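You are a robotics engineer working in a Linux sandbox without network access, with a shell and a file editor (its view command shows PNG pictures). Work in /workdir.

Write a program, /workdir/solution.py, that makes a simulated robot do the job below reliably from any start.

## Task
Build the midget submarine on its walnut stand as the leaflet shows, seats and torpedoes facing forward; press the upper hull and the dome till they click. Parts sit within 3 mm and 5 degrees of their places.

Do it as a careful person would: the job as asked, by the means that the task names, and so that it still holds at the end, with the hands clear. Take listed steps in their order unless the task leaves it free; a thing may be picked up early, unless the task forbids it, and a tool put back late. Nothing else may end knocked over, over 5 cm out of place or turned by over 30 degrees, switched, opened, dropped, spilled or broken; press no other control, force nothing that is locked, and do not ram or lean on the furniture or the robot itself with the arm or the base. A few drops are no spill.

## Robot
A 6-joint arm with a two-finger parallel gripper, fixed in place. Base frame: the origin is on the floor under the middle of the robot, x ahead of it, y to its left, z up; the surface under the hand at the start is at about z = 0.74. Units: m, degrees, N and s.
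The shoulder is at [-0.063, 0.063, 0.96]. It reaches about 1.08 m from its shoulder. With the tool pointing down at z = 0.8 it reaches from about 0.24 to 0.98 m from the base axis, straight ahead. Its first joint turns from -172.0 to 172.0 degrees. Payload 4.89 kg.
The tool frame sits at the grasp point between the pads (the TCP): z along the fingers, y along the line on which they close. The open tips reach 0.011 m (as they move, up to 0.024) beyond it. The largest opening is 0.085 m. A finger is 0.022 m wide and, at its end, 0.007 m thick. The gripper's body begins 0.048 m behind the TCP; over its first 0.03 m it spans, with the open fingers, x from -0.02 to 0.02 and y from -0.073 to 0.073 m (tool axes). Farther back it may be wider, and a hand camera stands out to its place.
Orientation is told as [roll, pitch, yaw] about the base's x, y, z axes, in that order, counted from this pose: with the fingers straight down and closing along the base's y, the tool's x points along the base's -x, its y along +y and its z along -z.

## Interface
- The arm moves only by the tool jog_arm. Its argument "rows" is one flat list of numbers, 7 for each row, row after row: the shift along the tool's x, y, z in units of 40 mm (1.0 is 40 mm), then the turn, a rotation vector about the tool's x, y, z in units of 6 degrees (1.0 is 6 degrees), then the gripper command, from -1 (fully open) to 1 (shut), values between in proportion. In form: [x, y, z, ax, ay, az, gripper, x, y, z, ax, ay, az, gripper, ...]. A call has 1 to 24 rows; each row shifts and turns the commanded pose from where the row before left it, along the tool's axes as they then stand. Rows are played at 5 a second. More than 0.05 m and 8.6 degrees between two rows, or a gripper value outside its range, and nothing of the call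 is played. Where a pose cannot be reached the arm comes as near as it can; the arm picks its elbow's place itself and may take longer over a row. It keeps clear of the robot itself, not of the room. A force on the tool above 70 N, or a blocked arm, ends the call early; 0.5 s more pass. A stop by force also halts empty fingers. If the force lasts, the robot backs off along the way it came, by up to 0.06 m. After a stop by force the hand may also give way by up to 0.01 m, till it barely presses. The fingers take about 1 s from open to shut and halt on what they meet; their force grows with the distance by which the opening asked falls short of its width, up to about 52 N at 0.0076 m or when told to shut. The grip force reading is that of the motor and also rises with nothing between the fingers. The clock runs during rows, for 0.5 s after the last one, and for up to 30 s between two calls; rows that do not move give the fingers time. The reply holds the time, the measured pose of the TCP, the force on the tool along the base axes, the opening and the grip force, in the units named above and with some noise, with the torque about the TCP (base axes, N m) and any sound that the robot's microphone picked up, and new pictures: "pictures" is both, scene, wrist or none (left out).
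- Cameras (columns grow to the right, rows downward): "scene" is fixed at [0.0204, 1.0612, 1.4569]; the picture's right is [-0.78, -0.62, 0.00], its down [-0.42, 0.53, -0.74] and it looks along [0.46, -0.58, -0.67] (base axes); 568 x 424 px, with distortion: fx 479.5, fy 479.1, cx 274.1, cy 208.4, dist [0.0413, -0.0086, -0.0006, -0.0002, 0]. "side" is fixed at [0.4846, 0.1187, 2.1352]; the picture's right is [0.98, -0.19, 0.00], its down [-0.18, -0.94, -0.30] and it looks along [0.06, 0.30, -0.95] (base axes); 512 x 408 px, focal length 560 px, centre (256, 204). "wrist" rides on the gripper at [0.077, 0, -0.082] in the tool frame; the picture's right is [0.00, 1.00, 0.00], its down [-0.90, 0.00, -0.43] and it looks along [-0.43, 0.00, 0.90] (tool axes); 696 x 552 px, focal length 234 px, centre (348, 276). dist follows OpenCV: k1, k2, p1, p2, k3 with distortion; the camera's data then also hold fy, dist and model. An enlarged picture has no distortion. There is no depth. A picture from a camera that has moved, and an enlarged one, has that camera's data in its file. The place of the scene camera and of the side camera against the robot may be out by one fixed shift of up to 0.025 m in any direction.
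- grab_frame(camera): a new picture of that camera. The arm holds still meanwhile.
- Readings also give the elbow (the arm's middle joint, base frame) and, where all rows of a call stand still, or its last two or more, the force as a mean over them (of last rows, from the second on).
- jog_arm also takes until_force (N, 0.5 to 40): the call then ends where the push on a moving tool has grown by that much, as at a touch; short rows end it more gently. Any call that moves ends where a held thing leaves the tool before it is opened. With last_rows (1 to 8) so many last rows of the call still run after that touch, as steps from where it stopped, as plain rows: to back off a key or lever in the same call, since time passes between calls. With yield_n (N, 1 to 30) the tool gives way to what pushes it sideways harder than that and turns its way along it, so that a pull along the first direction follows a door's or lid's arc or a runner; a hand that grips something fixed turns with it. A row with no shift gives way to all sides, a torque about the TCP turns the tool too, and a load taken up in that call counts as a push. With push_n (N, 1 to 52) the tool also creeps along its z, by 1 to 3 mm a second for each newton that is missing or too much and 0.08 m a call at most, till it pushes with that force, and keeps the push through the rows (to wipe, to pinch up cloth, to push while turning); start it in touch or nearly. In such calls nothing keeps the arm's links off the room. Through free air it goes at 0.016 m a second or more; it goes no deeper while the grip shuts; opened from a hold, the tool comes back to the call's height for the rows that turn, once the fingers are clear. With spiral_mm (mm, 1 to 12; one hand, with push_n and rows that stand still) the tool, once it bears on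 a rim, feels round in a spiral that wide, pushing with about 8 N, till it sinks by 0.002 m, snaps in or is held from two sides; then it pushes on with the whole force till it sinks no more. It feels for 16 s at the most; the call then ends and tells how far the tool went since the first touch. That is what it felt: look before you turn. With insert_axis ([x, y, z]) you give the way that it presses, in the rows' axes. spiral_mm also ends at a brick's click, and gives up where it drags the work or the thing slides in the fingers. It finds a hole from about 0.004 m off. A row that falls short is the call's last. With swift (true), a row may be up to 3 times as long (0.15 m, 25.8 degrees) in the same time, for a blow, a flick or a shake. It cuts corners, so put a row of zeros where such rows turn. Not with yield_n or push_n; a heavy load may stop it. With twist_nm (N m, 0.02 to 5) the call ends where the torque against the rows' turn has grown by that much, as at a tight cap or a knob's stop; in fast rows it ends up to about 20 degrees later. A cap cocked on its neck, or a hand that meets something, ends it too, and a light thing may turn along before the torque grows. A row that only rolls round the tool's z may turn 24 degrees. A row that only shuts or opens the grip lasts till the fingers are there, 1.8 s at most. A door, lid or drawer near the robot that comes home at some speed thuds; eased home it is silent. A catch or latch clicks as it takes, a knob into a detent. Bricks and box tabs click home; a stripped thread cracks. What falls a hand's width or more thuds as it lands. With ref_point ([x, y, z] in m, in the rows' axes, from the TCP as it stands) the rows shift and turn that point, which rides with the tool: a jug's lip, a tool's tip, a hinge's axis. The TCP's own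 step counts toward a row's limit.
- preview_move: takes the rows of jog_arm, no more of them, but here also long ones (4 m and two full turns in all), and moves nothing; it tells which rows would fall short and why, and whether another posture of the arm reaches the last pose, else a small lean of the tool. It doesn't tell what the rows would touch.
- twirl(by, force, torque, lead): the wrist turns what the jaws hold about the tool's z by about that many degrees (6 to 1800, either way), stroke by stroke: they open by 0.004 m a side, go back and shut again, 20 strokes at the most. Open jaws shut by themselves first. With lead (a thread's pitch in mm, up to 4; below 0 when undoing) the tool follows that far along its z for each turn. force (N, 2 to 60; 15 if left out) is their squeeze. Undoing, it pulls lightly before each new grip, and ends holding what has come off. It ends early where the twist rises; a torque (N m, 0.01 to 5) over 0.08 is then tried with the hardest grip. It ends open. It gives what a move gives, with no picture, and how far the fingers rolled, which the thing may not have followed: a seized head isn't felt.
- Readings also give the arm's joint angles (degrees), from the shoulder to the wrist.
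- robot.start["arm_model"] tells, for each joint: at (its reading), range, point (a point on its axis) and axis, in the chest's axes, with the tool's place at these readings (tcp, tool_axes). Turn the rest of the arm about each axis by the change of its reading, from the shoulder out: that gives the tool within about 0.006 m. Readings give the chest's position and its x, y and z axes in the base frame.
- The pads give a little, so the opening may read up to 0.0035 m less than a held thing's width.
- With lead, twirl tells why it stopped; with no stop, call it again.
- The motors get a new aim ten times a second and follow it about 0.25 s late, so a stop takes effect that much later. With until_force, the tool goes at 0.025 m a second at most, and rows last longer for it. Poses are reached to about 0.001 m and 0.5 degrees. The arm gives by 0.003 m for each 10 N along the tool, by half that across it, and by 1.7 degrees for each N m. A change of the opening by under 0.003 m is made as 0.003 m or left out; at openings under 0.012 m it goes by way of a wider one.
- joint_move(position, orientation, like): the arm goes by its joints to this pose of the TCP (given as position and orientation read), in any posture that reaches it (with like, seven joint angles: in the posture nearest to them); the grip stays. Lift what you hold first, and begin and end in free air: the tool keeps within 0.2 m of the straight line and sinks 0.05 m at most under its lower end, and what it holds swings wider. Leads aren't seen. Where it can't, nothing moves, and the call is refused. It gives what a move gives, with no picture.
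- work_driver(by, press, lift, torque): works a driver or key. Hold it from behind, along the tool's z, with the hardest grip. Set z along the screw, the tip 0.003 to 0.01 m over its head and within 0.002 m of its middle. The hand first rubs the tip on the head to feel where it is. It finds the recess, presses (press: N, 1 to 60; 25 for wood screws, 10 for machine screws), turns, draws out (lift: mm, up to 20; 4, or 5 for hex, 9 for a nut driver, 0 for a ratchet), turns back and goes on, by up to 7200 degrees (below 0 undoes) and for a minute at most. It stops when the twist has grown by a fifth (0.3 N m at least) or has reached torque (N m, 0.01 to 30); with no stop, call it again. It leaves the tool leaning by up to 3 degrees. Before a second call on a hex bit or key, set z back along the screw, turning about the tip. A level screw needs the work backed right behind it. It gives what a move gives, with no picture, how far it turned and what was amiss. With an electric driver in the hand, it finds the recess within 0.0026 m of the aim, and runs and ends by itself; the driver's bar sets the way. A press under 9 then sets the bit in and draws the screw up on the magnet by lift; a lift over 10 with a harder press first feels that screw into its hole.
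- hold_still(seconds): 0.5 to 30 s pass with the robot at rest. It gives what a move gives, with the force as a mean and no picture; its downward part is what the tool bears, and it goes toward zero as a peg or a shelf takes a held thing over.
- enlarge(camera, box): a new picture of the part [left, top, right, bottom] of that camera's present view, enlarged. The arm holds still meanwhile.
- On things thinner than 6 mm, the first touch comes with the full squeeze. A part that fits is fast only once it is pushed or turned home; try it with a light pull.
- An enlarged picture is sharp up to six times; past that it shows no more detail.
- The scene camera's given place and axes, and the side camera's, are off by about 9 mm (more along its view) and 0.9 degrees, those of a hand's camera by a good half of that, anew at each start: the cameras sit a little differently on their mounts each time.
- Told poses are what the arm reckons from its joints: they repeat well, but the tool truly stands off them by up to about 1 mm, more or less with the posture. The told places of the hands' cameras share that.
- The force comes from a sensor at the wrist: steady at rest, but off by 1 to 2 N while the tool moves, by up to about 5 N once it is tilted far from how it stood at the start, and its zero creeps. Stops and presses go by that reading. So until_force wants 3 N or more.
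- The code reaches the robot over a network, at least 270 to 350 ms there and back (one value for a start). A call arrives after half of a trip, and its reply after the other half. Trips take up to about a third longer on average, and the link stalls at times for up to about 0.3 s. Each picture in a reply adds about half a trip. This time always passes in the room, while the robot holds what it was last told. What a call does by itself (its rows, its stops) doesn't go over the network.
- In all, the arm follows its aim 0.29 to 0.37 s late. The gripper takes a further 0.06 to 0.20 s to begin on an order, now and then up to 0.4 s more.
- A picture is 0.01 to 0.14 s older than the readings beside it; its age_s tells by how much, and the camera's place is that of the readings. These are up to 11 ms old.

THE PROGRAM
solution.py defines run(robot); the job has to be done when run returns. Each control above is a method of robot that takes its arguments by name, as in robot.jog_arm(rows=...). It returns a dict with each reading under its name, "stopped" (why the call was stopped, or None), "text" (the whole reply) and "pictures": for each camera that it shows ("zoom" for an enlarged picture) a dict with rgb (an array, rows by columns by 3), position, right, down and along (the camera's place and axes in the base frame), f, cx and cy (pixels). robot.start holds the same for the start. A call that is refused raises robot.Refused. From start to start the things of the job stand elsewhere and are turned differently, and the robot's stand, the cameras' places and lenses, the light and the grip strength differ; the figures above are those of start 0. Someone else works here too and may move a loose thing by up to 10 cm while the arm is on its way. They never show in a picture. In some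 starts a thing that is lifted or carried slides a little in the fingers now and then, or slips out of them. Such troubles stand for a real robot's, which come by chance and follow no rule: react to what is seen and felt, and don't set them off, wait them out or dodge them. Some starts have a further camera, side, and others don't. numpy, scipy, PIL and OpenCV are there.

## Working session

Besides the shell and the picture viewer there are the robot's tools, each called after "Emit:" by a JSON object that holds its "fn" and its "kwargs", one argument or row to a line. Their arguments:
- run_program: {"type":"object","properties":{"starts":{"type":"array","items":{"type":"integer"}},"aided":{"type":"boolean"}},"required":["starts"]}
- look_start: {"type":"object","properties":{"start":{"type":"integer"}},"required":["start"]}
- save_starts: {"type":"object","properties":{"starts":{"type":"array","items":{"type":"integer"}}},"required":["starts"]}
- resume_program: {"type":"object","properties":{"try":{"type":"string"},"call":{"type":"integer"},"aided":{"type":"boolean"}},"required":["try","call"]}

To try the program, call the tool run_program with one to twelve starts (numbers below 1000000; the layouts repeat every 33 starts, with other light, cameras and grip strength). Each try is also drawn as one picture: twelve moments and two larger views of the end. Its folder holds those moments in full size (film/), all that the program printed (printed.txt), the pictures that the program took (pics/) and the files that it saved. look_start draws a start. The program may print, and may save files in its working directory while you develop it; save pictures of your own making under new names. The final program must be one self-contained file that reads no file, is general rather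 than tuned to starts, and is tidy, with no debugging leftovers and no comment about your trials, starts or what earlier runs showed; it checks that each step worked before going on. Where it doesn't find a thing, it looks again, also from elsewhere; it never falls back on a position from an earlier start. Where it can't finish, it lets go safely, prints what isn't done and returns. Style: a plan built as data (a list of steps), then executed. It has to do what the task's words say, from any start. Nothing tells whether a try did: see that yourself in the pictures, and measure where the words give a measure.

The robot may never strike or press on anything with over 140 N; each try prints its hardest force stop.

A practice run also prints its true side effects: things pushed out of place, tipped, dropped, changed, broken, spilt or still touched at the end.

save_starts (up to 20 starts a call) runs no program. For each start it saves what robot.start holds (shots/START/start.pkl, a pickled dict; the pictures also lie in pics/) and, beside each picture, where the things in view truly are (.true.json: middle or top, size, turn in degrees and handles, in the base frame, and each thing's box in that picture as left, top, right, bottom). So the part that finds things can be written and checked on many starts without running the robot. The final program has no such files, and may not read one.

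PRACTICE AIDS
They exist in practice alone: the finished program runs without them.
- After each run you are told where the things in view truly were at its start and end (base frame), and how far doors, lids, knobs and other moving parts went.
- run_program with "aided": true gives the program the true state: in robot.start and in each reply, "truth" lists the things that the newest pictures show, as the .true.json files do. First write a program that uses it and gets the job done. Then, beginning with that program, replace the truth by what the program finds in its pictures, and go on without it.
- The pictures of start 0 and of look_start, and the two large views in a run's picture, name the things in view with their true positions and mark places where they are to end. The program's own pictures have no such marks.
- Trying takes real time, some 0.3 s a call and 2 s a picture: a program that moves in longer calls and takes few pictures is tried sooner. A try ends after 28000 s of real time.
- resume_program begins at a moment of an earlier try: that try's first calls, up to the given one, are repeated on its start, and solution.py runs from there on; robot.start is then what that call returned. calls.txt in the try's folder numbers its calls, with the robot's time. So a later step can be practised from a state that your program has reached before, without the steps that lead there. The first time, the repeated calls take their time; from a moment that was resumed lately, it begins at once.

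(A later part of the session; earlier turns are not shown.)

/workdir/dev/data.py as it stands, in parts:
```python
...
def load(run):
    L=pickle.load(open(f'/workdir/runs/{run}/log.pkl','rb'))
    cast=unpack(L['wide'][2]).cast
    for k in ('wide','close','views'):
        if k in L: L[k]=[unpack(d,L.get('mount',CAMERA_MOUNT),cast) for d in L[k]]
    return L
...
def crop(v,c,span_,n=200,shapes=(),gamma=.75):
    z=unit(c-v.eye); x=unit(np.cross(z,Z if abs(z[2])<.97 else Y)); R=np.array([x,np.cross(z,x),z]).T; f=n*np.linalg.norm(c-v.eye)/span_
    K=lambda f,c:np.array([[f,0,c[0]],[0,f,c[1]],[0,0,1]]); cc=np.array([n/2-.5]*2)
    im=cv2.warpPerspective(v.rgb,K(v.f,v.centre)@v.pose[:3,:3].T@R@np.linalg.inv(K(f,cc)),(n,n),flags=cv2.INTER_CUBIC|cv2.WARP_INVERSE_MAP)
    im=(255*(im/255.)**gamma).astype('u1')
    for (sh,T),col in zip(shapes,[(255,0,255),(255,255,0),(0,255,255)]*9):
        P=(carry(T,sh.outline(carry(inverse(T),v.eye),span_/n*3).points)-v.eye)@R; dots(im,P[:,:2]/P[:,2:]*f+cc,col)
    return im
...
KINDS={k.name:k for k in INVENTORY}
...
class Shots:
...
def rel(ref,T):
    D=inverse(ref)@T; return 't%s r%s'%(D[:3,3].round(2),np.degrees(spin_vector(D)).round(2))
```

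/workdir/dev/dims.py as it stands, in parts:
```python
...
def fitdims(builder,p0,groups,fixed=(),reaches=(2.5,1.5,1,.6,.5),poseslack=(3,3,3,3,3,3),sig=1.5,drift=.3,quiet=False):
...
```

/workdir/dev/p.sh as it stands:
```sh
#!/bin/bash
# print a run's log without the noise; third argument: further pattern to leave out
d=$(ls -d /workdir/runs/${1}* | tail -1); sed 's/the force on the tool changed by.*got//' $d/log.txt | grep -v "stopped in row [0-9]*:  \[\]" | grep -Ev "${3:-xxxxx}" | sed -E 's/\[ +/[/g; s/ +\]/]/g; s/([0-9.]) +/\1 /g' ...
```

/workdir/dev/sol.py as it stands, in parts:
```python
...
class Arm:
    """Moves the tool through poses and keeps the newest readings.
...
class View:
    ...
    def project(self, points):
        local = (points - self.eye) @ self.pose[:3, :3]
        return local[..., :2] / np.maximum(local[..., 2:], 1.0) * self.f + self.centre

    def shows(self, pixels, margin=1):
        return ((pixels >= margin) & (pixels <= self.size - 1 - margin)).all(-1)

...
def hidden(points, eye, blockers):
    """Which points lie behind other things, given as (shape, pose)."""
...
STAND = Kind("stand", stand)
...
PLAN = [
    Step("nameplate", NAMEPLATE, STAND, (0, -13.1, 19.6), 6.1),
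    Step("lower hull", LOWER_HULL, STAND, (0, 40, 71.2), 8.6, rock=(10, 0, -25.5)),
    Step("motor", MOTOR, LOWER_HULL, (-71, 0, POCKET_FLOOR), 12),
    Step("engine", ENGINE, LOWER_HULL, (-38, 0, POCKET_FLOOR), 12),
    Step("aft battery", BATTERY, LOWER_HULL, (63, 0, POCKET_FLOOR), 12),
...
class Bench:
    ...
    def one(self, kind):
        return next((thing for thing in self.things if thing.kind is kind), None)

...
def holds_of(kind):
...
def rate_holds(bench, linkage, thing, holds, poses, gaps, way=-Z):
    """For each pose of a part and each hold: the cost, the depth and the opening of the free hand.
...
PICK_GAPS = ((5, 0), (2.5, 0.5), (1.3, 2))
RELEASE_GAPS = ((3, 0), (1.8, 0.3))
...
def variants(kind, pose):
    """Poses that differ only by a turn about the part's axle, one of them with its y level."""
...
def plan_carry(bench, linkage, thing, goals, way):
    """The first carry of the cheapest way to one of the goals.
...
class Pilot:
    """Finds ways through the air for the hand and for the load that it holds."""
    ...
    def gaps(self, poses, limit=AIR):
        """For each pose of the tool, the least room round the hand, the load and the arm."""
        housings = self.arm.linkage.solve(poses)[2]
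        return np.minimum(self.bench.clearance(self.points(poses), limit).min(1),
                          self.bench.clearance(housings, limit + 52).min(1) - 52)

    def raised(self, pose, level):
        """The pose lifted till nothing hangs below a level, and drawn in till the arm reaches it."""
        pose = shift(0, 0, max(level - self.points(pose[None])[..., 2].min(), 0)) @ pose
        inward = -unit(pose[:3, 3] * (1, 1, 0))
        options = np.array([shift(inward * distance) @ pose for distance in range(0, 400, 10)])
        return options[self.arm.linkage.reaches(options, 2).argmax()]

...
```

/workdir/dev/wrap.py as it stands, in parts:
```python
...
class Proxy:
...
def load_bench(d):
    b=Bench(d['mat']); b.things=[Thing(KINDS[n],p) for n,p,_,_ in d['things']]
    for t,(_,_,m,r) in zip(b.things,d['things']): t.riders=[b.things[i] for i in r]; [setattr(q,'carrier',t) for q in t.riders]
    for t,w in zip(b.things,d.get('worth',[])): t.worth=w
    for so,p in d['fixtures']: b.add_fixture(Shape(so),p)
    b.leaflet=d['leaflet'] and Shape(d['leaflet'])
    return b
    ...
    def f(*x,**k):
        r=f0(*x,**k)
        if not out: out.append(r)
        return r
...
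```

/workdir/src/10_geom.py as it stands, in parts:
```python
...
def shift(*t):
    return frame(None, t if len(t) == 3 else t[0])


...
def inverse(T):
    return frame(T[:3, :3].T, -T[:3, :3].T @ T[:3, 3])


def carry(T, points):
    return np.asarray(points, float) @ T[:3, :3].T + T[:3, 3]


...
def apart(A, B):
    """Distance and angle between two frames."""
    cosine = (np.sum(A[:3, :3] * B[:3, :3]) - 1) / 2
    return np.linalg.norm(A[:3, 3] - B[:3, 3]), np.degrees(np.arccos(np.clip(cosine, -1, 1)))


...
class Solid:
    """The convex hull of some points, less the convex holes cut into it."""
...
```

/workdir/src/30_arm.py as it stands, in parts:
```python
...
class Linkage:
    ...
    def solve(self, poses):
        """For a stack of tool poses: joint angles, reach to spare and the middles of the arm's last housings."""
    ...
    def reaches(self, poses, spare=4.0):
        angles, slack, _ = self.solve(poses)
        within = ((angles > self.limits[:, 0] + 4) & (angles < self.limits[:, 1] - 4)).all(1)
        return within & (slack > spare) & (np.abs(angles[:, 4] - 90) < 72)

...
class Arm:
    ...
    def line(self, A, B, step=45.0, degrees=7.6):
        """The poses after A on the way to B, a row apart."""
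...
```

Emit:
{"fn": "run_program", "kwargs": {
  "starts": [1,5,9,23]
}}

```text
start 1: the program ran to its end; ended at 279 s after 130 calls; force stops 0; side effects: sub lower is still touched; sub motor is still touched; picture: runs/025_start1/film.png
truly, at the start (base frame, m): lower hull middle [0.305, 0.564, 0.77], turned -45.0 degrees; blue electric motor middle [0.429, 0.645, 0.764], turned 96.0 degrees; green diesel engine middle [0.337, 0.857, 0.764], turned -137.0 degrees; cream bulkhead middle [0.447, 0.793, 0.766], turned -45.0 degrees; crew seat middle [0.324, 0.707, 0.764], turned 51.0 degrees; red battery bank middle [0.276, 0.745, 0.762], turned -44.0 degrees; cream bulkhead middle [0.397, 0.843, 0.766], turned -45.0 degrees; crew seat middle [0.352, 0.656, 0.764], turned -26.0 degrees; red battery bank middle [0.297, 0.813, 0.762], turned -144.0 degrees; conning tower middle [0.672, 0.285, 0.769], turned -45.0 degrees; silver periscope middle [0.779, 0.355, 0.785], turned -45.0 degrees; black air mast middle [0.713, 0.462, 0.772], turned -165.0 degrees; bow casing middle [0.681, 0.346, 0.756], turned -40.0 degrees; tail fin middle [0.888, 0.392, 0.767], turned -131.0 degrees; ring propeller middle [0.727, 0.236, 0.764], turned -129.0 degrees; red-nosed torpedo middle [0.549, 0.692, 0.765], turned -45.0 degrees
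truly, at the end (base frame, m): lower hull middle [0.545, 0.542, 0.809], turned -45.0 degrees; blue electric motor middle [0.428, 0.645, 0.792], turned 97.0 degrees; green diesel engine middle [0.337, 0.857, 0.764], turned -137.0 degrees; cream bulkhead middle [0.447, 0.793, 0.766], turned -45.0 degrees; crew seat middle [0.324, 0.707, 0.764], turned 51.0 degrees; red battery bank middle [0.276, 0.745, 0.762], turned -44.0 degrees; cream bulkhead middle [0.397, 0.843, 0.766], turned -45.0 degrees; crew seat middle [0.352, 0.656, 0.764], turned -26.0 degrees; red battery bank middle [0.297, 0.813, 0.762], turned -144.0 degrees; conning tower middle [0.672, 0.285, 0.769], turned -45.0 degrees; silver periscope middle [0.779, 0.355, 0.785], turned -45.0 degrees; black air mast middle [0.713, 0.462, 0.772], turned -165.0 degrees; bow casing middle [0.681, 0.346, 0.756], turned -40.0 degrees; tail fin middle [0.888, 0.392, 0.767], turned -131.0 degrees; ring propeller middle [0.727, 0.236, 0.764], turned -129.0 degrees; red-nosed torpedo middle [0.549, 0.692, 0.765], turned -45.0 degrees

start 5: the program ran to its end; ended at 945 s after 449 calls; force stops 0; side effects: sub fin is still touched; picture: runs/025_start5/film.png
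truly, at the start (base frame, m): lower hull middle [0.305, 0.564, 0.77], turned -45.0 degrees; blue electric motor middle [0.423, 0.817, 0.764], turned -89.0 degrees; green diesel engine middle [0.265, 0.777, 0.764], turned -130.0 degrees; cream bulkhead middle [0.447, 0.793, 0.766], turned -45.0 degrees; crew seat middle [0.4, 0.641, 0.764], turned -92.0 degrees; red battery bank middle [0.359, 0.667, 0.762], turned -156.0 degrees; cream bulkhead middle [0.397, 0.843, 0.766], turned -45.0 degrees; crew seat middle [0.422, 0.743, 0.764], turned -27.0 degrees; red battery bank middle [0.322, 0.718, 0.762], turned -155.0 degrees; conning tower middle [0.672, 0.285, 0.769], turned -45.0 degrees; silver periscope middle [0.779, 0.355, 0.785], turned -45.0 degrees; black air mast middle [0.731, 0.204, 0.772], turned 33.0 degrees; bow casing middle [0.853, 0.377, 0.756], turned 57.0 degrees; tail fin middle [0.68, 0.42, 0.767], turned 111.0 degrees; ring propeller middle [0.677, 0.355, 0.764], turned -57.0 degrees; red-nosed torpedo middle [0.549, 0.692, 0.765], turned -45.0 degrees
truly, at the end (base frame, m): lower hull middle [0.546, 0.542, 0.807], turned -45.0 degrees; blue electric motor middle [0.501, 0.587, 0.823], turned -45.0 degrees; green diesel engine middle [0.524, 0.563, 0.823], turned -45.0 degrees; cream bulkhead middle [0.541, 0.547, 0.825], turned -45.0 degrees; crew seat middle [0.553, 0.535, 0.823], turned -45.0 degrees; red battery bank middle [0.596, 0.492, 0.822], turned 135.0 degrees; cream bulkhead middle [0.582, 0.506, 0.825], turned -45.0 degrees; crew seat middle [0.57, 0.518, 0.823], turned -45.0 degrees; red battery bank middle [0.618, 0.471, 0.821], turned 135.0 degrees; conning tower middle [0.672, 0.286, 0.769], turned -45.0 degrees;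 silver periscope middle [0.78, 0.355, 0.785], turned -45.0 degrees; black air mast middle [0.732, 0.204, 0.772], turned 33.0 degrees; bow casing middle [0.853, 0.378, 0.756], turned 57.0 degrees; tail fin middle [0.68, 0.42, 0.796], turned 112.0 degrees; ring propeller middle [0.678, 0.355, 0.764], turned -57.0 degrees; red-nosed torpedo middle [0.549, 0.692, 0.765], turned -45.0 degrees

start 9: the program ran to its end; ended at 492 s after 227 calls; force stops 0; side effects: sub seat0 is still touched; picture: runs/025_start9/film.png
truly, at the start (base frame, m): lower hull middle [0.376, 0.564, 0.77], turned -45.0 degrees; blue electric motor middle [0.4, 0.676, 0.764], turned -134.0 degrees; green diesel engine middle [0.479, 0.726, 0.764], turned 146.0 degrees; cream bulkhead middle [0.518, 0.793, 0.766], turned -45.0 degrees; crew seat middle [0.5, 0.678, 0.764], turned 112.0 degrees; red battery bank middle [0.449, 0.62, 0.762], turned 144.0 degrees; cream bulkhead middle [0.468, 0.843, 0.766], turned -45.0 degrees; crew seat middle [0.458, 0.783, 0.764], turned -176.0 degrees; red battery bank middle [0.371, 0.795, 0.762], turned 43.0 degrees; conning tower middle [0.827, 0.239, 0.769], turned -141.0 degrees; silver periscope middle [0.85, 0.355, 0.785], turned -45.0 degrees; black air mast middle [0.791, 0.436, 0.772], turned 35.0 degrees; bow casing middle [0.696, 0.346, 0.756], turned -47.0 degrees; tail fin middle [0.752, 0.293, 0.767], turned 44.0 degrees; ring propeller middle [0.613, 0.421, 0.764], turned 41.0 degrees; red-nosed torpedo middle [0.619, 0.692, 0.765], turned -45.0 degrees
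truly, at the end (base frame, m): lower hull middle [0.616, 0.541, 0.807], turned -45.0 degrees; blue electric motor middle [0.572, 0.586, 0.823], turned -45.0 degrees; green diesel engine middle [0.594, 0.563, 0.823], turned 135.0 degrees; cream bulkhead middle [0.518, 0.793, 0.766], turned -45.0 degrees; crew seat middle [0.5, 0.678, 0.792], turned 112.0 degrees; red battery bank middle [0.666, 0.492, 0.822], turned 135.0 degrees; cream bulkhead middle [0.468, 0.843, 0.766], turned -45.0 degrees; crew seat middle [0.458, 0.783, 0.764], turned -176.0 degrees; red battery bank middle [0.688, 0.469, 0.821], turned -45.0 degrees; conning tower middle [0.827, 0.238, 0.769], turned -141.0 degrees; silver periscope middle [0.85, 0.355, 0.785], turned -45.0 degrees; black air mast middle [0.791, 0.435, 0.772], turned 35.0 degrees; bow casing middle [0.696, 0.346, 0.756], turned -47.0 degrees; tail fin middle [0.752, 0.293, 0.767], turned 44.0 degrees; ring propeller middle [0.613, 0.421, 0.764], turned 41.0 degrees; red-nosed torpedo middle [0.619, 0.692, 0.765], turned -45.0 degrees

start 23: the program ran to its end; ended at 390 s after 181 calls; force stops 0; side effects: sub lower is still touched; sub cells0 is still touched; picture: runs/025_start23/film.png
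truly, at the start (base frame, m): lower hull middle [0.204, 0.559, 0.77], turned -48.0 degrees; blue electric motor middle [0.311, 0.735, 0.764], turned 41.0 degrees; green diesel engine middle [0.25, 0.706, 0.764], turned -34.0 degrees; cream bulkhead middle [0.376, 0.793, 0.766], turned -45.0 degrees; crew seat middle [0.289, 0.873, 0.764], turned -51.0 degrees; red battery bank middle [0.359, 0.64, 0.762], turned -5.0 degrees; cream bulkhead middle [0.327, 0.843, 0.766], turned -45.0 degrees; crew seat middle [0.297, 0.659, 0.764], turned 68.0 degrees; red battery bank middle [0.231, 0.817, 0.762], turned -125.0 degrees; conning tower middle [0.601, 0.285, 0.769], turned -45.0 degrees; silver periscope middle [0.709, 0.355, 0.785], turned -45.0 degrees; black air mast middle [0.669, 0.444, 0.772], turned -154.0 degrees; bow casing middle [0.822, 0.345, 0.756], turned -12.0 degrees; tail fin middle [0.645, 0.205, 0.767], turned 5.0 degrees; ring propeller middle [0.75, 0.383, 0.764], turned -163.0 degrees; red-nosed torpedo middle [0.478, 0.692, 0.765], turned -45.0 degrees
truly, at the end (base frame, m): lower hull middle [0.474, 0.543, 0.808], turned -45.0 degrees; blue electric motor middle [0.43, 0.588, 0.824], turned -45.0 degrees; green diesel engine middle [0.453, 0.564, 0.824], turned -45.0 degrees; cream bulkhead middle [0.376, 0.793, 0.766], turned -45.0 degrees; crew seat middle [0.289, 0.873, 0.764], turned -51.0 degrees; red battery bank middle [0.358, 0.64, 0.789], turned -5.0 degrees; cream bulkhead middle [0.327, 0.843, 0.766], turned -45.0 degrees; crew seat middle [0.297, 0.659, 0.764], turned 68.0 degrees; red battery bank middle [0.231, 0.818, 0.762], turned -125.0 degrees; conning tower middle [0.601, 0.285, 0.769], turned -45.0 degrees; silver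 periscope middle [0.709, 0.355, 0.785], turned -45.0 degrees; black air mast middle [0.669, 0.444, 0.772], turned -154.0 degrees; bow casing middle [0.823, 0.345, 0.756], turned -12.0 degrees; tail fin middle [0.645, 0.205, 0.767], turned 5.0 degrees; ring propeller middle [0.75, 0.383, 0.764], turned -163.0 degrees; red-nosed torpedo middle [0.478, 0.692, 0.765], turned -45.0 degrees
```

```bash
cd /workdir; dev/p.sh 025_start5 150 "^    (measure|sight|load|held)|checkpoint"; echo; dev/p.sh 025_start1 190 | tail -32
```

```text
  stock taken t=117 cpu=43
TAKE nameplate final 1 cost 0.0 w 4.1 open 14/10 tilt 0>0 tip [0. -0. 8.9] axis [0. -1. 0.] #64 t=125
  in t[0.38 0.67 -0.89] r[0.1 0.02 0.07] #75
  press 9 0.0:4 0.0:9 0.1:3 0.1:1
  seated t[0.1 0.62 -0.99] r[-0. 0.02 0.07]
  RESULT nameplate t[-1.17 1.07 -0.69] r[1.46 0.29 0.12]
TAKE lower hull final 1 cost 0.0 w 48.0 open 58/54 tilt 0>0 tip [12. 0. -13.] axis [0. 1. 0.] #89 t=177
   #95 jog_arm t=193.5 {} 12 [394.7 542.2 867.9] [0.2, 0.4, -45.3] F [0.2, -0.4, 0.0] M [0.06, 0.02, 0.0] op 0.0403 0.0 | stopped in row 5: the held t
lower hull: it slipped out of the fingers
    seek lower hull 0.76 [-190. -112. 21.] tilt 0
  stock taken t=253 cpu=58
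TAKE lower hull final 1 cost 0.0 w 48.0 open 58/54 tilt 0>0 tip [12. 0. -13.] axis [0. -1. 0.] #141 t=261
  in t[0.18 -0. 3.61] r[-0. -0.01 0.11] #152
  rocked t[0.02 1.76 3.55] r[0.2 0.19 -0.09]
  press 12 1.2:8 1.4:10 1.7:12 2.0:4 2.0:-1
  press 28 0.0:5 0.0:11 1.0:15 1.1:20 1.1:24 1.2:28 1.2:13 1.2:5 1.2:1
  seated t[0. 1.96 0.26] r[0.2 -0.21 0.01]
  RESULT lower hull t[-0.55 1.35 0.25] r[-0.05 -0.01 0.11]
TAKE motor final 1 cost -0.0 w 21.1 open 31/27 tilt 0>0 tip [0. -0. 14.] axis [-1. -0. 0.] #178 t=344
  in t[-0.56 0.58 -0.23] r[-0.12 0.1 0.15] #192
  press 9 0.1:5 0.1:7 0.1:9 0.1:6 -0.0:1
  seated t[-0.57 0.66 -0.23] r[-0.22 0.1 0.25]
  RESULT motor t[-0.16 -0.07 -0.04] r[0.22 -0.14 0.31]
TAKE engine final 1 cost 0.0 w 25.2 open 35/31 tilt 0>0 tip [-0. -0. 12.7] axis [0. -1. 0.] #207 t=409
  in t[0.12 0.08 9.25] r[0.08 -0.03 0.14] #219
  press 9 2.8:-0 4.8:0 7.7:-1 9.7:2 9.9:6 10.0:9 10.0:2
  seated t[0.04 -0.26 -0.76] r[0.08 -0.03 0.14]
  RESULT engine t[0.16 0.08 0.39] r[0.12 0.59 0.03]
TAKE battery final 1 cost -0.0 w 25.2 open 35/31 tilt 0>0 tip [-0. -0. 12.7] axis [0. 1. 0.] #236 t=474
  in t[0.43 0.32 0.42] r[0.24 -0.27 0.04] #250
  press 9 0.0:6 -0.0:8 -0.0:3
  seated t[0.5 0.39 0.42] r[0.24 -0.27 0.04]
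  RESULT aft battery t[0.15 -0.01 0.52] r[0.03 -0.04 -0.03]
TAKE battery final 1 cost -0.0 w 25.2 open 35/31 tilt 0>0 tip [-0. -0. 12.7] axis [0. 1. 0.] #263 t=534
  in t[-0.12 -0.18 -0.27] r[-0.21 -0.12 0.09] #273
  press 9 0.1:6 0.2:8 -0.0:2
  seated t[-0.1 -0.12 -0.26] r[-0.01 0.18 -0.02]
  RESULT fore battery t[-0.1 0.19 -0.01] r[0.03 -0.39 0.22]
TAKE seat final 0 cost 6.1 w 21.1 open 31/31 tilt 0>0 tip [0. -0. 1.3] axis [-1. -0. 0.] #286 t=591
TAKE seat final 1 cost 0.8 w 21.1 open 31/27 tilt 1>0 tip [-0.5 0. 16.2] axis [0. -1. 0.] #300 t=624
  in t[-0.48 0.02 -0.4] r[0.39 0. -0.04] #311
  press 9 -0.0:6 0.1:9 -0.0:3 -0.0:1
  seated t[-0.4 0.45 -0.4] r[0.39 -0.1 -0.04]
  RESULT aft seat t[0.05 0.18 -0.03] r[0.21 1.21 0.38]
TAKE seat final 1 cost 0.8 w 21.1 open 31/27 tilt 1>0 tip [-0.5 0. 16.2] axis [0. 1. 0.] #325 t=678
  in t[-0.14 0.58 0.06] r[0.04 -0.03 0.04] #336
  press 9 0.0:4 0.0:8 0.0:4 -0.1:1
  seated t[-0.14 0.15 0.16] r[-0.16 0.17 0.04]
  RESULT fore seat t[-0.11 -0.18 -0.08] r[-0.98 -0.18 0.25]
TAKE bulkhead final 1 cost 0.3 w 39.0 open 49/45 tilt 0>0 tip [0. 0. 12.7] axis [0. 1. 0.] #350 t=733
  in t[-0.22 0.16 -0.63] r[-0.08 -0.04 0.05] #362
  press 9 0.1:5 0.1:9 0.1:4 -0.0:1
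  seated t[-0.22 0.58 -0.63] r[-0.08 -0.04 0.05]
  RESULT aft bulkhead t[-0.37 0.38 -0.07] r[0.03 0.24 -0.01]
TAKE bulkhead final 1 cost 0.4 w 39.0 open 49/45 tilt 0>0 tip [0. 0. 12.7] axis [0. 1. 0.] #376 t=791
  in t[0.03 -0.33 -0.45] r[-0.16 -0.16 -0.08] #386
  press 9 -0.0:6 -0.0:8 -0.0:4 -0.0:2
  seated t[0.1 0.03 -0.44] r[-0.16 -0.16 -0.08]
  RESULT fore bulkhead t[-0.29 -0.25 -0.18] r[-0.07 -0.04 -0.06]
TAKE upper hull final 1 cost 0.6 w 10.0 open 20/16 tilt 0>0 tip [7. 0. 27.4] axis [0. 1. 0.] #400 t=843
  in t[0.33 -0.36 1.49] r[0.01 -0.03 0.04] #410
  press 9 0.1:4 0.1:9 -0.0:3 -0.0:1
  seated t[0.4 -0.01 1.49] r[0.01 -0.03 0.04]
  press 56 0.1:6 0.2:12 0.4:17 0.9:21 1.0:28 1.0:33 1.0:39 1.1:45 1.1:51 1.4:53 1.4:55 1.2:25 1.2:10 1.2:4 1.1:3
  RESULT upper hull t[-0.08 0.39 0.17] r[0.54 0.07 0.07]
TAKE tail fin final 1 cost 2.2 w 12.9 open 23/19 tilt 30>29 tip [-0.6 -0. 6.8] axis [0. 1. 0.] #444 t=932
tail fin: there is no clear way there
tail fin: there is no clear way there
tail fin: there is no clear way there
tail fin: there is no clear way there

    load #72 t[0.03 -0.3 0.] r[0. 0.13 -0.04] 0.69/109 | t[0.22 -0.24 0.29] r[0.04 0.2 -0.14] 0.71/110 |
    sight stand #73: t[-0.07 -0.83 -0.01] r[-0. -0. -0.3] sup 0.58 len 360
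  in t[0.11 0.33 -0.83] r[0. 0.07 -0.18] #77
  press 9 0.0:4 0.1:10 0.1:3
  seated t[0.2 0.68 -0.93] r[0. 0.27 -0.18]
    measure stand #86: t[0.83 -0. 0.7] r[0. -0. 0.29] sup 0.69 len 733
    measure nameplate #86: t[0.36 0.76 0.71] r[1.87 0.04 0.45] sup 0.82 len 157
  RESULT nameplate t[-0.33 1.44 -0.45] r[1.88 0.29 -0.02]
== checkpoint 86 nameplate t=175 cpu=47
    measure lower hull #90: t[0. -0.01 0.] r[-0.01 0. 0.] sup 0.74 len 2518
TAKE lower hull final 1 cost 0.0 w 48.0 open 58/54 tilt 0>0 tip [12. 0. -13.] axis [0. 1. 0.] #90 t=183
    sight lower hull #92: t[0.6 0.23 0.03] r[0. 0. -0.1] sup 0.65 len 2278
    held: op 47.7 f 49.7
    load #97 t[0.48 0.38 -0.] r[-0.01 0.16 -0.04] 0.60/1984 | t[0.18 0.35 0.44] r[-0.09 0.17 -0.06] 0.63/1956 |
    sight stand #98: t[-0.21 -0.09 -0.] r[0. 0. 0.] sup 0.63 len 392
  in t[0.5 1.01 1.99] r[0.29 0.17 0.03] #101
  rocked t[0.44 2.11 1.37] r[-0.11 0.07 0.23]
  press 12 0.2:6 0.2:11 0.3:5 0.3:3
  press 28 0.0:7 0.1:13 2.6:16 2.7:22 2.7:25 2.8:28 2.8:11 2.8:3
  seated t[0.39 1.85 -1.75] r[0.49 -0.03 0.23]
    measure stand #121: t[-0.43 1.72 0.17] r[0. 0. 0.1] sup 0.61 len 778
    measure lower hull #121: t[-0.73 -0.22 0.85] r[-0.52 0.21 -0.06] sup 0.72 len 2507
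  RESULT lower hull t[0.16 -0.1 -0.36] r[-0.03 0.18 0.06]
== checkpoint 121 lower hull t=256 cpu=53
    measure motor #125: t[-0. 0.01 0.] r[0.02 -0. -0.] sup 0.78 len 329
TAKE motor final 1 cost 2.2 w 21.1 open 31/27 tilt 29>29 tip [0. 0.1 19.3] axis [-1. -0. -0.] #125 t=266
    sight motor #127: t[0.14 0.38 0.02] r[-0. 0. -0.21] sup 0.82 len 279
    held: op 20.8 f 49.4
motor: there is no clear way there
motor: there is no clear way there
motor: there is no clear way there
motor: there is no clear way there
```

```bash
cd /workdir && for s in 9 23; do dev/p.sh 025_start$s 130 "^    (measure|sight|load|held)|checkpoint|press 9|  in |seated"; done; ls runs/025_start5/; sed -n 415,440p runs/025_start5/calls.txt | cut -c1-200; python -c "
import pickle; s=pickle.load(open('runs/025_start5/start.pkl','rb')); print(s.keys()); print(s['arm_model']['range'])"
```

```text
  stock taken t=115 cpu=44
TAKE nameplate final 1 cost 0.0 w 4.1 open 14/10 tilt 0>0 tip [0. -0. 8.2] axis [0. -1. 0.] #64 t=122
  RESULT nameplate t[-0.92 1. -0.14] r[1.66 0.26 0.32]
TAKE lower hull final 1 cost 0.0 w 48.0 open 58/54 tilt 0>0 tip [12. 0. -13.] axis [0. -1. 0.] #88 t=171
  rocked t[-0.43 2.12 1.79] r[0.1 -0.01 0.07]
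  press 12 0.1:8 0.1:9 0.2:12 0.2:6 0.2:2
  press 28 0.0:8 0.1:14 0.2:20 0.3:23 0.5:25 0.6:27 0.7:11 0.7:6 0.8:2
  RESULT lower hull t[0.06 1.09 1.61] r[0.36 0.06 -0.09]
TAKE motor final 1 cost 0.2 w 21.1 open 31/27 tilt 0>0 tip [0. -0. 14.] axis [-1. -0. 0.] #126 t=252
  RESULT motor t[0.2 -0.07 0.01] r[0.2 0.08 0.06]
TAKE engine final 1 cost -0.0 w 25.2 open 35/31 tilt 0>0 tip [-0. -0. 12.7] axis [0. 1. 0.] #147 t=301
  RESULT engine t[-0.39 -0.22 0.41] r[-0.05 0.06 -0.19]
TAKE battery final 1 cost -0.0 w 25.2 open 35/31 tilt 0>0 tip [-0. -0. 12.7] axis [0. -1. 0.] #173 t=363
  RESULT aft battery t[-0.19 -0.02 0.44] r[-0.44 0.3 -0.15]
TAKE battery final 1 cost 0.0 w 25.2 open 35/31 tilt 0>0 tip [-0. -0. 12.7] axis [0. 1. 0.] #196 t=416
  RESULT fore battery t[0.28 0.05 0.17] r[0.53 -0.11 0.45]
TAKE seat final 1 cost 2.9 w 21.1 open 31/27 tilt 16>14 tip [-0.4 0. 18.8] axis [0. 1. 0.] #221 t=475
aft seat: there is no clear way there
aft seat: there is no clear way there
aft seat: there is no clear way there
aft seat: there is no clear way there
  stock taken t=118 cpu=44
TAKE nameplate final 1 cost -0.0 w 4.1 open 14/10 tilt 0>0 tip [0. -0. 11.6] axis [0. -1. 0.] #64 t=126
  RESULT nameplate t[-0.21 -0.23 -0.18] r[-2.76 0.13 0.1]
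TAKE lower hull final 1 cost -0.0 w 48.0 open 58/54 tilt 0>0 tip [12. 0. -13.] axis [0. -1. 0.] #94 t=187
  rocked t[-0.35 1.73 2.35] r[-0.21 0.12 0.09]
  press 12 0.9:9 1.3:9 2.4:11 2.4:3 2.3:-2
  press 28 0.1:5 0.1:11 0.1:18 0.1:23 0.1:27 0.2:10 0.2:5 0.1:1
  RESULT lower hull t[-0.49 1.29 -0.14] r[-0.12 0.03 -0.]
TAKE motor final 1 cost 0.1 w 21.1 open 31/27 tilt 0>0 tip [0. -0. 14.] axis [-1. -0. 0.] #129 t=266
  RESULT motor t[-0.3 0.24 -0.04] r[0.15 -0.16 -0.07]
TAKE engine final 1 cost -0.0 w 25.2 open 35/31 tilt 0>0 tip [-0. -0. 12.7] axis [0. 1. 0.] #154 t=320
  RESULT engine t[-0.41 -0.36 0.3] r[-1.06 0.41 -0.33]
TAKE battery final 1 cost 2.4 w 25.2 open 35/31 tilt 30>29 tip [-3.1 -0. 17.9] axis [0. 1. 0.] #176 t=376
aft battery: there is no clear way there
aft battery: there is no clear way there
aft battery: there is no clear way there
aft battery: there is no clear way there
calls.txt
ck174.pkl
ck203.pkl
ck232.pkl
ck259.pkl
ck282.pkl
ck321.pkl
ck346.pkl
ck372.pkl
ck396.pkl
ck440.pkl
ck85.pkl
film
film.png
fits.pkl
log.txt
pics
printed.txt
shots.pkl
solution.py
start.pkl
415 876.1 s jog_arm
416 878.1 s jog_arm
417 880.0 s jog_arm
418 881.8 s jog_arm
419 883.3 s jog_arm
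420 886.7 s jog_arm
421 888.5 s jog_arm
422 890.3 s jog_arm
423 892.1 s jog_arm
424 893.8 s jog_arm
425 895.5 s jog_arm
426 897.3 s jog_arm
427 899.1 s jog_arm
428 900.8 s jog_arm
429 902.6 s jog_arm
430 904.1 s jog_arm
431 905.6 s jog_arm
432 908.2 s jog_arm
433 910.1 s jog_arm
434 911.9 s jog_arm
435 913.5 s jog_arm
436 915.7 s jog_arm
437 917.9 s jog_arm
438 918.2 s enlarge
439 921.6 s jog_arm
440 922.0 s enlarge
dict_keys(['stopped', 'text', 'time_s', 'position', 'orientation', 'wrist_force', 'moment', 'opening', 'finger_force', 'joint angles', 'elbow', 'chest position', 'chest axes', 'pictures', 'arm_model'])
[[-170.0, 170.0], [-95.0, 112.0], [0.0, 0.0], [2.0, 164.0], [-66.0, 273.0], [-170.0, 170.0], [-175.0, 175.0]]
```

```bash
cd /workdir && cat > dev/t2.py <<'E'
from wrap import *
import glob
def state(run,n):
    d=pickle.load(open(f'/workdir/runs/{run}/ck{n}.pkl','rb')); st=pickle.load(open(f'/workdir/runs/{run}/start.pkl','rb'))
    class R: start=st
    arm=Arm(R); bench=load_bench(d['bench']); return arm,bench,d
if __name__=='__main__':
  for run,label in (('025_start1','motor'),('025_start9','aft seat'),('025_start23','aft battery'),('025_start5','tail fin')):
    n=max(int(f.split('ck')[-1][:-4]) for f in glob.glob(f'/workdir/runs/{run}/ck*.pkl'))
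    arm,bench,d=state(run,n); step=[s for s in PLAN if s.label==label][0]; carrier=bench.one(step.carrier); place=carrier.pose@shift(step.place)
    part=min([t for t in bench.things if t.kind is step.kind and not t.carrier],key=lambda t:apart(t.pose,place)[0])
    goals=np.array([g for tw in step.kind.twins for g in variants(step.kind,place@tw)]); holds=holds_of(part.kind)
    take=rate_holds(bench,arm.linkage,part,holds,np.array(variants(part.kind,part.pose)),PICK_GAPS); put=rate_holds(bench,arm.linkage,part,holds,goals,RELEASE_GAPS)
    print(run,label,carry(inverse(bench.mat),part.middle).round(),'rests',[carry(inverse(bench.mat),f.middle).round().tolist() for f in bench.fixtures[1:]])
    tools=part.pose@holds.frames
    for h in np.flatnonzero(tools[:,2,2]<-.99): print('   vertical hold',h,holds.width[h],'take',take.cost[:,h],take.depth[:,h]-holds.least[h],'put',put.cost[:,h],arm.linkage.solve(tools[h][None])[0].round())
    plan=plan_carry(bench,arm.linkage,part,goals,-Z); print('  plan',plan.cost,plan.final)
    bench.things.remove(part); arm.load,arm.hold=part,plan.hold; arm.opening=plan.width; arm.asked=plan.width-8; pilot=Pilot(arm,bench)
    start=shift(0,0,28)@plan.source@plan.hold; goal=shift(0,0,20)@plan.goal@plan.hold
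    room=np.minimum(pilot.gaps(np.array([start,goal]))-2.5,8); print('  room',room)
    for height in (50,150,300):
        up,over=(pilot.raised(p,bench.mat[2,3]+height) for p in (start,goal))
        for A,B in ((start,up),(up,over),(over,goal)):
            P=np.array([A]+arm.line(A,B,15)); print('    ',height,arm.linkage.reaches(P[1:],.5).all(),pilot.gaps(P).min().round(1),end='')
        print()
E
cd dev; python t2.py
```

```text
025_start1 motor [-164.   32.   15.] rests [[-42.0, 299.0, 137.0], [151.0, -68.0, 4.0], [292.0, 78.0, 7.0], [346.0, 77.0, 7.0], [282.0, 127.0, 4.0], [-151.0, 141.0, 7.0], [-61.0, 141.0, 7.0], [74.0, 141.0, 7.0], [164.0, 141.0, 7.0], [-323.0, 153.0, 6.0], [-254.0, 153.0, 6.0], [282.0, 158.0, 6.0]]
   vertical hold 6 21.1 take [inf] [inf] put [inf  0.] [[  50.   48.   79.  127.   90. -136.]]
   vertical hold 7 21.1 take [inf] [inf] put [ 0. inf] [[ 50.  48.  79. 127.  90.  44.]]
   vertical hold 18 21.1 take [inf] [inf] put [0.82 0.82] [[ 50.  48.  79. 127.  90. 134.]]
   vertical hold 19 21.1 take [inf] [inf] put [0.82 0.82] [[ 50.  48.  79. 127.  90. -46.]]
   vertical hold 60 23.2 take [inf] [inf] put [inf inf] [[  50.   49.   79.  128.   90. -136.]]
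   vertical hold 61 23.2 take [inf] [inf] put [inf inf] [[ 50.  49.  79. 128.  90.  44.]]
   vertical hold 96 25.2 take [inf] [inf] put [inf inf] [[ 50.  49.  79. 128.  90. 134.]]
   vertical hold 97 25.2 take [inf] [inf] put [inf inf] [[ 50.  49.  79. 128.  90. -46.]]
  plan 2.1703910292319994 True
  room [0.68 5.5 ]
     50 True -0.7     50 True -9.0     50 True 8.0
     150 True -2.7     150 True 22.0     150 True 8.0
     300 True -3.7     300 True 22.0     300 True 8.0
025_start9 aft seat [-187.   56.   15.] rests [[-29.0, 305.0, 136.0], [152.0, -68.0, 4.0], [292.0, 78.0, 7.0], [346.0, 78.0, 7.0], [282.0, 127.0, 4.0], [-151.0, 142.0, 7.0], [-60.0, 141.0, 7.0], [74.0, 141.0, 7.0], [164.0, 141.0, 7.0], [-324.0, 153.0, 6.0], [-254.0, 153.0, 6.0], [282.0, 158.0, 4.0]]
   vertical hold 2 21.1 take [inf] [inf] put [0.39] [[ 47.  56.  63. 119.  90. -65.]]
   vertical hold 3 21.1 take [inf] [inf] put [0.39] [[ 47.  56.  63. 119.  90. 115.]]
   vertical hold 30 25.2 take [0.03] [4.32] put [inf] [[ 48.  57.  63. 120.  90. -65.]]
   vertical hold 31 25.2 take [0.03] [4.32] put [inf] [[ 48.  57.  63. 120.  90. 115.]]
   vertical hold 90 21.1 take [inf] [inf] put [inf] [[ 48.  57.  63. 120.  90.  25.]]
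   vertical hold 91 21.1 take [inf] [inf] put [inf] [[  48.   57.   63.  120.   90. -155.]]
  plan 2.8843776584418683 True
  room [4.75 5.5 ]
     50 True 1.7     50 True -11.1     50 True 8.0
     150 True 1.6     150 True 22.0     150 True 8.0
     300 True 0.8     300 True 22.0     300 True 8.0
025_start23 aft battery [-159.   29.   13.] rests [[-18.0, 293.0, 137.0], [-123.0, -98.0, 4.0], [-231.0, -97.0, 4.0], [151.0, -67.0, 6.0], [292.0, 77.0, 7.0], [346.0, 76.0, 7.0], [282.0, 126.0, 6.0], [-150.0, 140.0, 7.0], [-60.0, 140.0, 7.0], [74.0, 140.0, 7.0], [164.0, 140.0, 7.0], [-323.0, 153.0, 6.0], [-253.0, 152.0, 7.0], [282.0, 158.0, 6.0]]
   vertical hold 24 25.2 take [inf] [inf] put [0. 0.] [[ 54.  44.  87. 132.  90.  59.]]
   vertical hold 25 25.2 take [inf] [inf] put [0. 0.] [[  54.   44.   87.  132.   90. -121.]]
   vertical hold 84 27.2 take [inf] [inf] put [0.2 0.2] [[ 54.  44.  87. 132.  90. 149.]]
   vertical hold 85 27.2 take [inf] [inf] put [0.2 0.2] [[ 54.  44.  87. 132.  90. -31.]]
  plan 2.320761281245522 True
  room [0.04 5.5 ]
     50 True -1.3     50 True -9.9     50 True 8.0
     150 True -3.0     150 True 22.0     150 True 8.0
     300 True -3.9     300 True 22.0     300 True 8.0
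025_start5 tail fin [174.  51.  17.] rests [[33.0, 300.0, 137.0], [151.0, -68.0, 4.0], [292.0, 78.0, 7.0], [347.0, 77.0, 7.0], [282.0, 127.0, 4.0], [-151.0, 141.0, 7.0], [-60.0, 141.0, 7.0], [74.0, 140.0, 7.0], [164.0, 141.0, 7.0], [-329.0, 154.0, 6.0], [-254.0, 152.0, 6.0], [282.0, 158.0, 6.0], [80.0, 148.0, 6.0]]
   vertical hold 24 12.9 take [inf] [inf] put [0.] [[ 24.  50.  77. 127.  90. -88.]]
   vertical hold 25 12.9 take [inf] [inf] put [0.] [[ 24.  50.  77. 127.  90.  92.]]
   vertical hold 84 28.0 take [inf] [inf] put [inf] [[ 24.  50.  77. 127.  90.   2.]]
   vertical hold 85 28.0 take [inf] [inf] put [0.5] [[  24.   50.   77.  127.   90. -178.]]
   vertical hold 106 3.72 take [inf] [inf] put [1.5] [[ 23.  48.  77. 126.  90. -88.]]
   vertical hold 107 3.72 take [inf] [inf] put [1.5] [[ 23.  48.  77. 126.  90.  92.]]
  plan 2.0511041299072237 True
  room [7.08 8.  ]
     50 True -0.7     50 True -11.4     50 True 13.4
     150 True -3.7     150 True 22.0     150 True 13.4
     300 True -2.2     300 True 22.0     300 True 13.4
```

```bash
cd /workdir && cat > dev/m4.py <<'E'
from dims import *
def st(L,y0,y1,h,bev,hx,hy0,hy1,hz,sx,sy0,sy1,px0,px1,px2,px3,py0,py1,top,floor,pw):
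    yield Solid(box(L,(y0,y1),(0,h),bev),'walnut')
    yield Solid(box(hx,(hy0,hy1),(h,hz)),'walnut',[box(sx,(sy0,sy1),(19.1,hz+.2))])
    for pillar in ((px0,px1),(px2,px3)):
        yield Solid(box(pillar,(py0,py1),(h,top)),'brass',[box((-60.4,80.4),(40-pw,40+pw),(floor,top+.2))])
p0=dict(L=124.9,y0=-20.75,y1=84.7,h=18.1,bev=2.8,hx=39.9,hy0=-19,hy1=-7.2,hz=25.7,sx=35.6,sy0=-15.55,sy1=-10.65,px0=-65.9,px1=-40.2,px2=60.2,px3=86,py0=28.1,py1=51.9,top=45.8,floor=37.2,pw=8.35)
groups=[]
for s in (1,5,9,23):
    S=Shots('025_start%d'%s); F=[f for f in S.fits if f['kind']=='stand']
    plate=[f for f in S.fits if f['kind']=='nameplate' and f['name']=='measure'][-1]
    views=[S[n] for n in F[0]['views']]+[S[n] for n in F[1]['views']]+[S[n] for n in F[2]['views']]
    for v in views[4:]: v.screens.append((NAMEPLATE.shape,plate['pose']))
    groups.append((F[0]['pose'],views,[(KINDS[n].shape,p) for n,p in F[0]['bench'] if n!='stand']))
    print(s,[rel(F[0]['pose'],f['pose']) for f in F[1:5]],rel(F[0]['pose'],plate['pose']))
p,poses,dr,sh=fitdims(st,p0,groups,reaches=(1.5,1,.8,.6,.5),drift=.35,poseslack=(.5,.5,.3,.05,.05,.3))
for g,T in zip(groups,poses): print(rel(g[0],T))
vs=groups[0][1]; cv2.imwrite('/tmp/a.png',np.hstack([over(vs[k],[(sh,shift(-dr[k])@poses[0])],.55,2) for k in (0,4)])[...,::-1])
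E
cd dev && python m4.py
```

```text
1 ['t[-0.07 -0.83 -0.01] r[-0.  -0.  -0.3]', 't[ 0.76 -0.84  0.22] r[-0.   -0.   -0.01]', 't[ 0.55 -0.93  0.22] r[ 0.    0.   -0.01]', 't[ 0.12  0.79 -0.31] r[-0.   0.   0.1]'] t[  0.43 -12.5   19.37] r[ 1.88  0.29 -0.03]
5 ['t[-0.55 -0.68  0.03] r[-0.    0.   -0.38]', 't[ 0.45 -0.58  0.1 ] r[-0.  -0.  -0.1]', 't[-0.23  0.45 -0.38] r[ 0.    0.   -0.03]', 't[-0.37  0.02 -0.36] r[-0.   -0.    0.05]'] t[ -0.74 -12.6   19.  ] r[1.46 0.29 0.02]
9 ['t[ 0.04 -0.78 -0.02] r[-0.   -0.   -0.47]', 't[ 1.2  -1.58  0.53] r[-0.  -0.  -0.1]', 't[ 1.14 -0.84  0.58] r[-0.   -0.    0.04]', 't[ 1.13  0.07 -0.05] r[-0.    0.    0.06]'] t[  0.26 -13.67  20.  ] r[1.66 0.26 0.22]
23 ['t[-0.33 -0.74  0.01] r[-0.   -0.   -0.38]', 't[-0.19 -0.36 -0.21] r[-0.   -0.   -0.24]', 't[-0.05  0.3  -0.21] r[ 0.    0.   -0.01]', 't[-0.51  0.56 -0.49] r[-0.   -0.    0.06]'] t[ -0.46 -13.68  19.21] r[-2.76  0.14 -0.14]
st L=124.80(0.15) y0=-20.00(0.13) y1=83.87(0.18) h=18.09(0.17) bev=1.58(0.29) hx=39.76(0.13) hy0=-18.83(0.13) hy1=-7.18(0.15) hz=25.57(0.17) sx=35.41(0.26) sy0=-15.64(0.19) sy1=-10.53(0.17) px0=-65.81(0.20) px1=-40.32(0.17) px2=60.15(0.23) px3=85.78(0.18) py0=28.21(0.12) py1=51.92(0.16) top=45.55(0.17) floor=37.36(0.18) pw=8.32(0.11) sup 0.68 drift rms [0.09 0.09 0.06]
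t[ 0.19 -0.17  0.02] r[ 0.01 -0.    0.04]
t[ 0.01 -0.02 -0.02] r[-0.01  0.   -0.04]
t[ 0.05 -0.17  0.09] r[-0.01  0.    0.01]
t[ 0.02 -0.09  0.02] r[0. 0. 0.]
```

View /tmp/a.png

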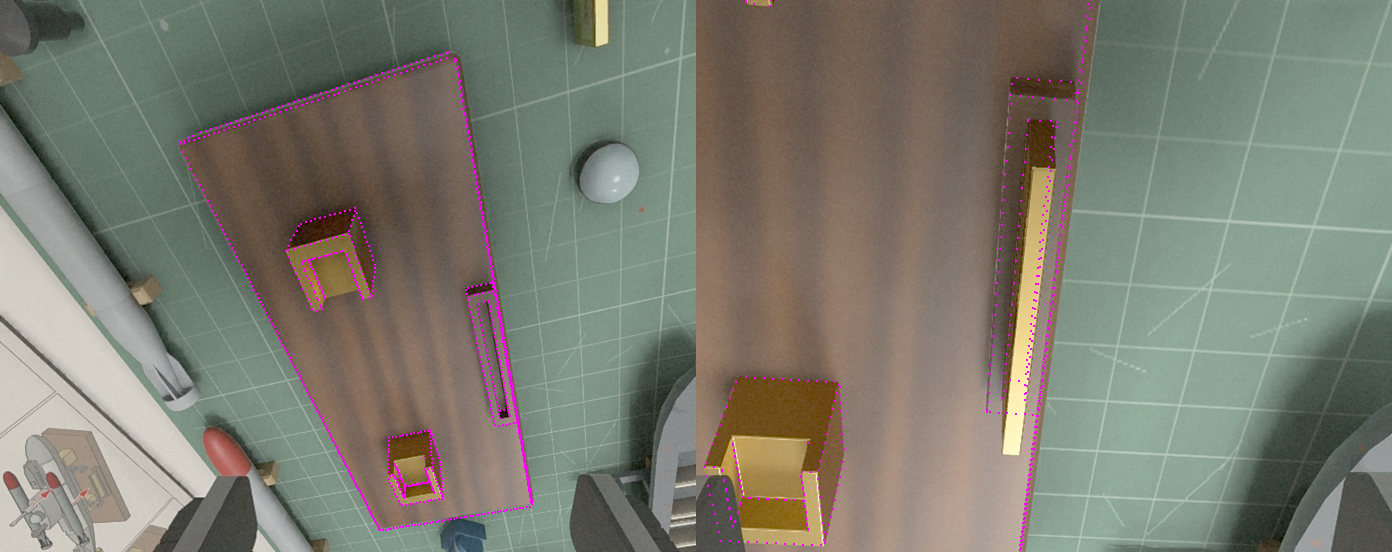

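```bash
cd /workdir && cat > dev/v1.py <<'E'
from data import *
ims=[]
for s in (1,9):
    S=Shots('025_start%d'%s); F=[f for f in S.fits if f['kind']=='stand']; T=F[0]['pose']
    ns=[n for f in F[:5] for n in f['views']]; c=[]
    for n in ns:
        v=S[n]
        for p in ((-122,-19,12),(122,-19,12),(-122,83,12),(122,83,12),(38,-19,18)):
            P=carry(T,p)
            if v.shows(v.project(P),25) and not hidden(P[None],v.eye,v.screens).any(): c.append((np.linalg.norm(P-v.eye)/v.f,n,p))
    for g,n,p in sorted(c)[:8:2]:
        a=crop(S[n],carry(T,p),36,330,shapes=[(STAND.shape,T)],gamma=.5); ims.append(a); print(s,n,p,round(g,2))
cv2.imwrite('/tmp/a.png',np.vstack([np.hstack(ims[:4]),np.hstack(ims[4:])])[...,::-1])
E
cd dev && python v1.py
```

```text
1 86 (38, -19, 18) 0.15
1 73 (38, -19, 18) 0.21
1 60 (-122, -19, 12) 0.37
1 56 (122, -19, 12) 0.42
9 84 (38, -19, 18) 0.15
9 73 (38, -19, 18) 0.21
9 60 (-122, -19, 12) 0.32
9 58 (38, -19, 18) 0.43
```

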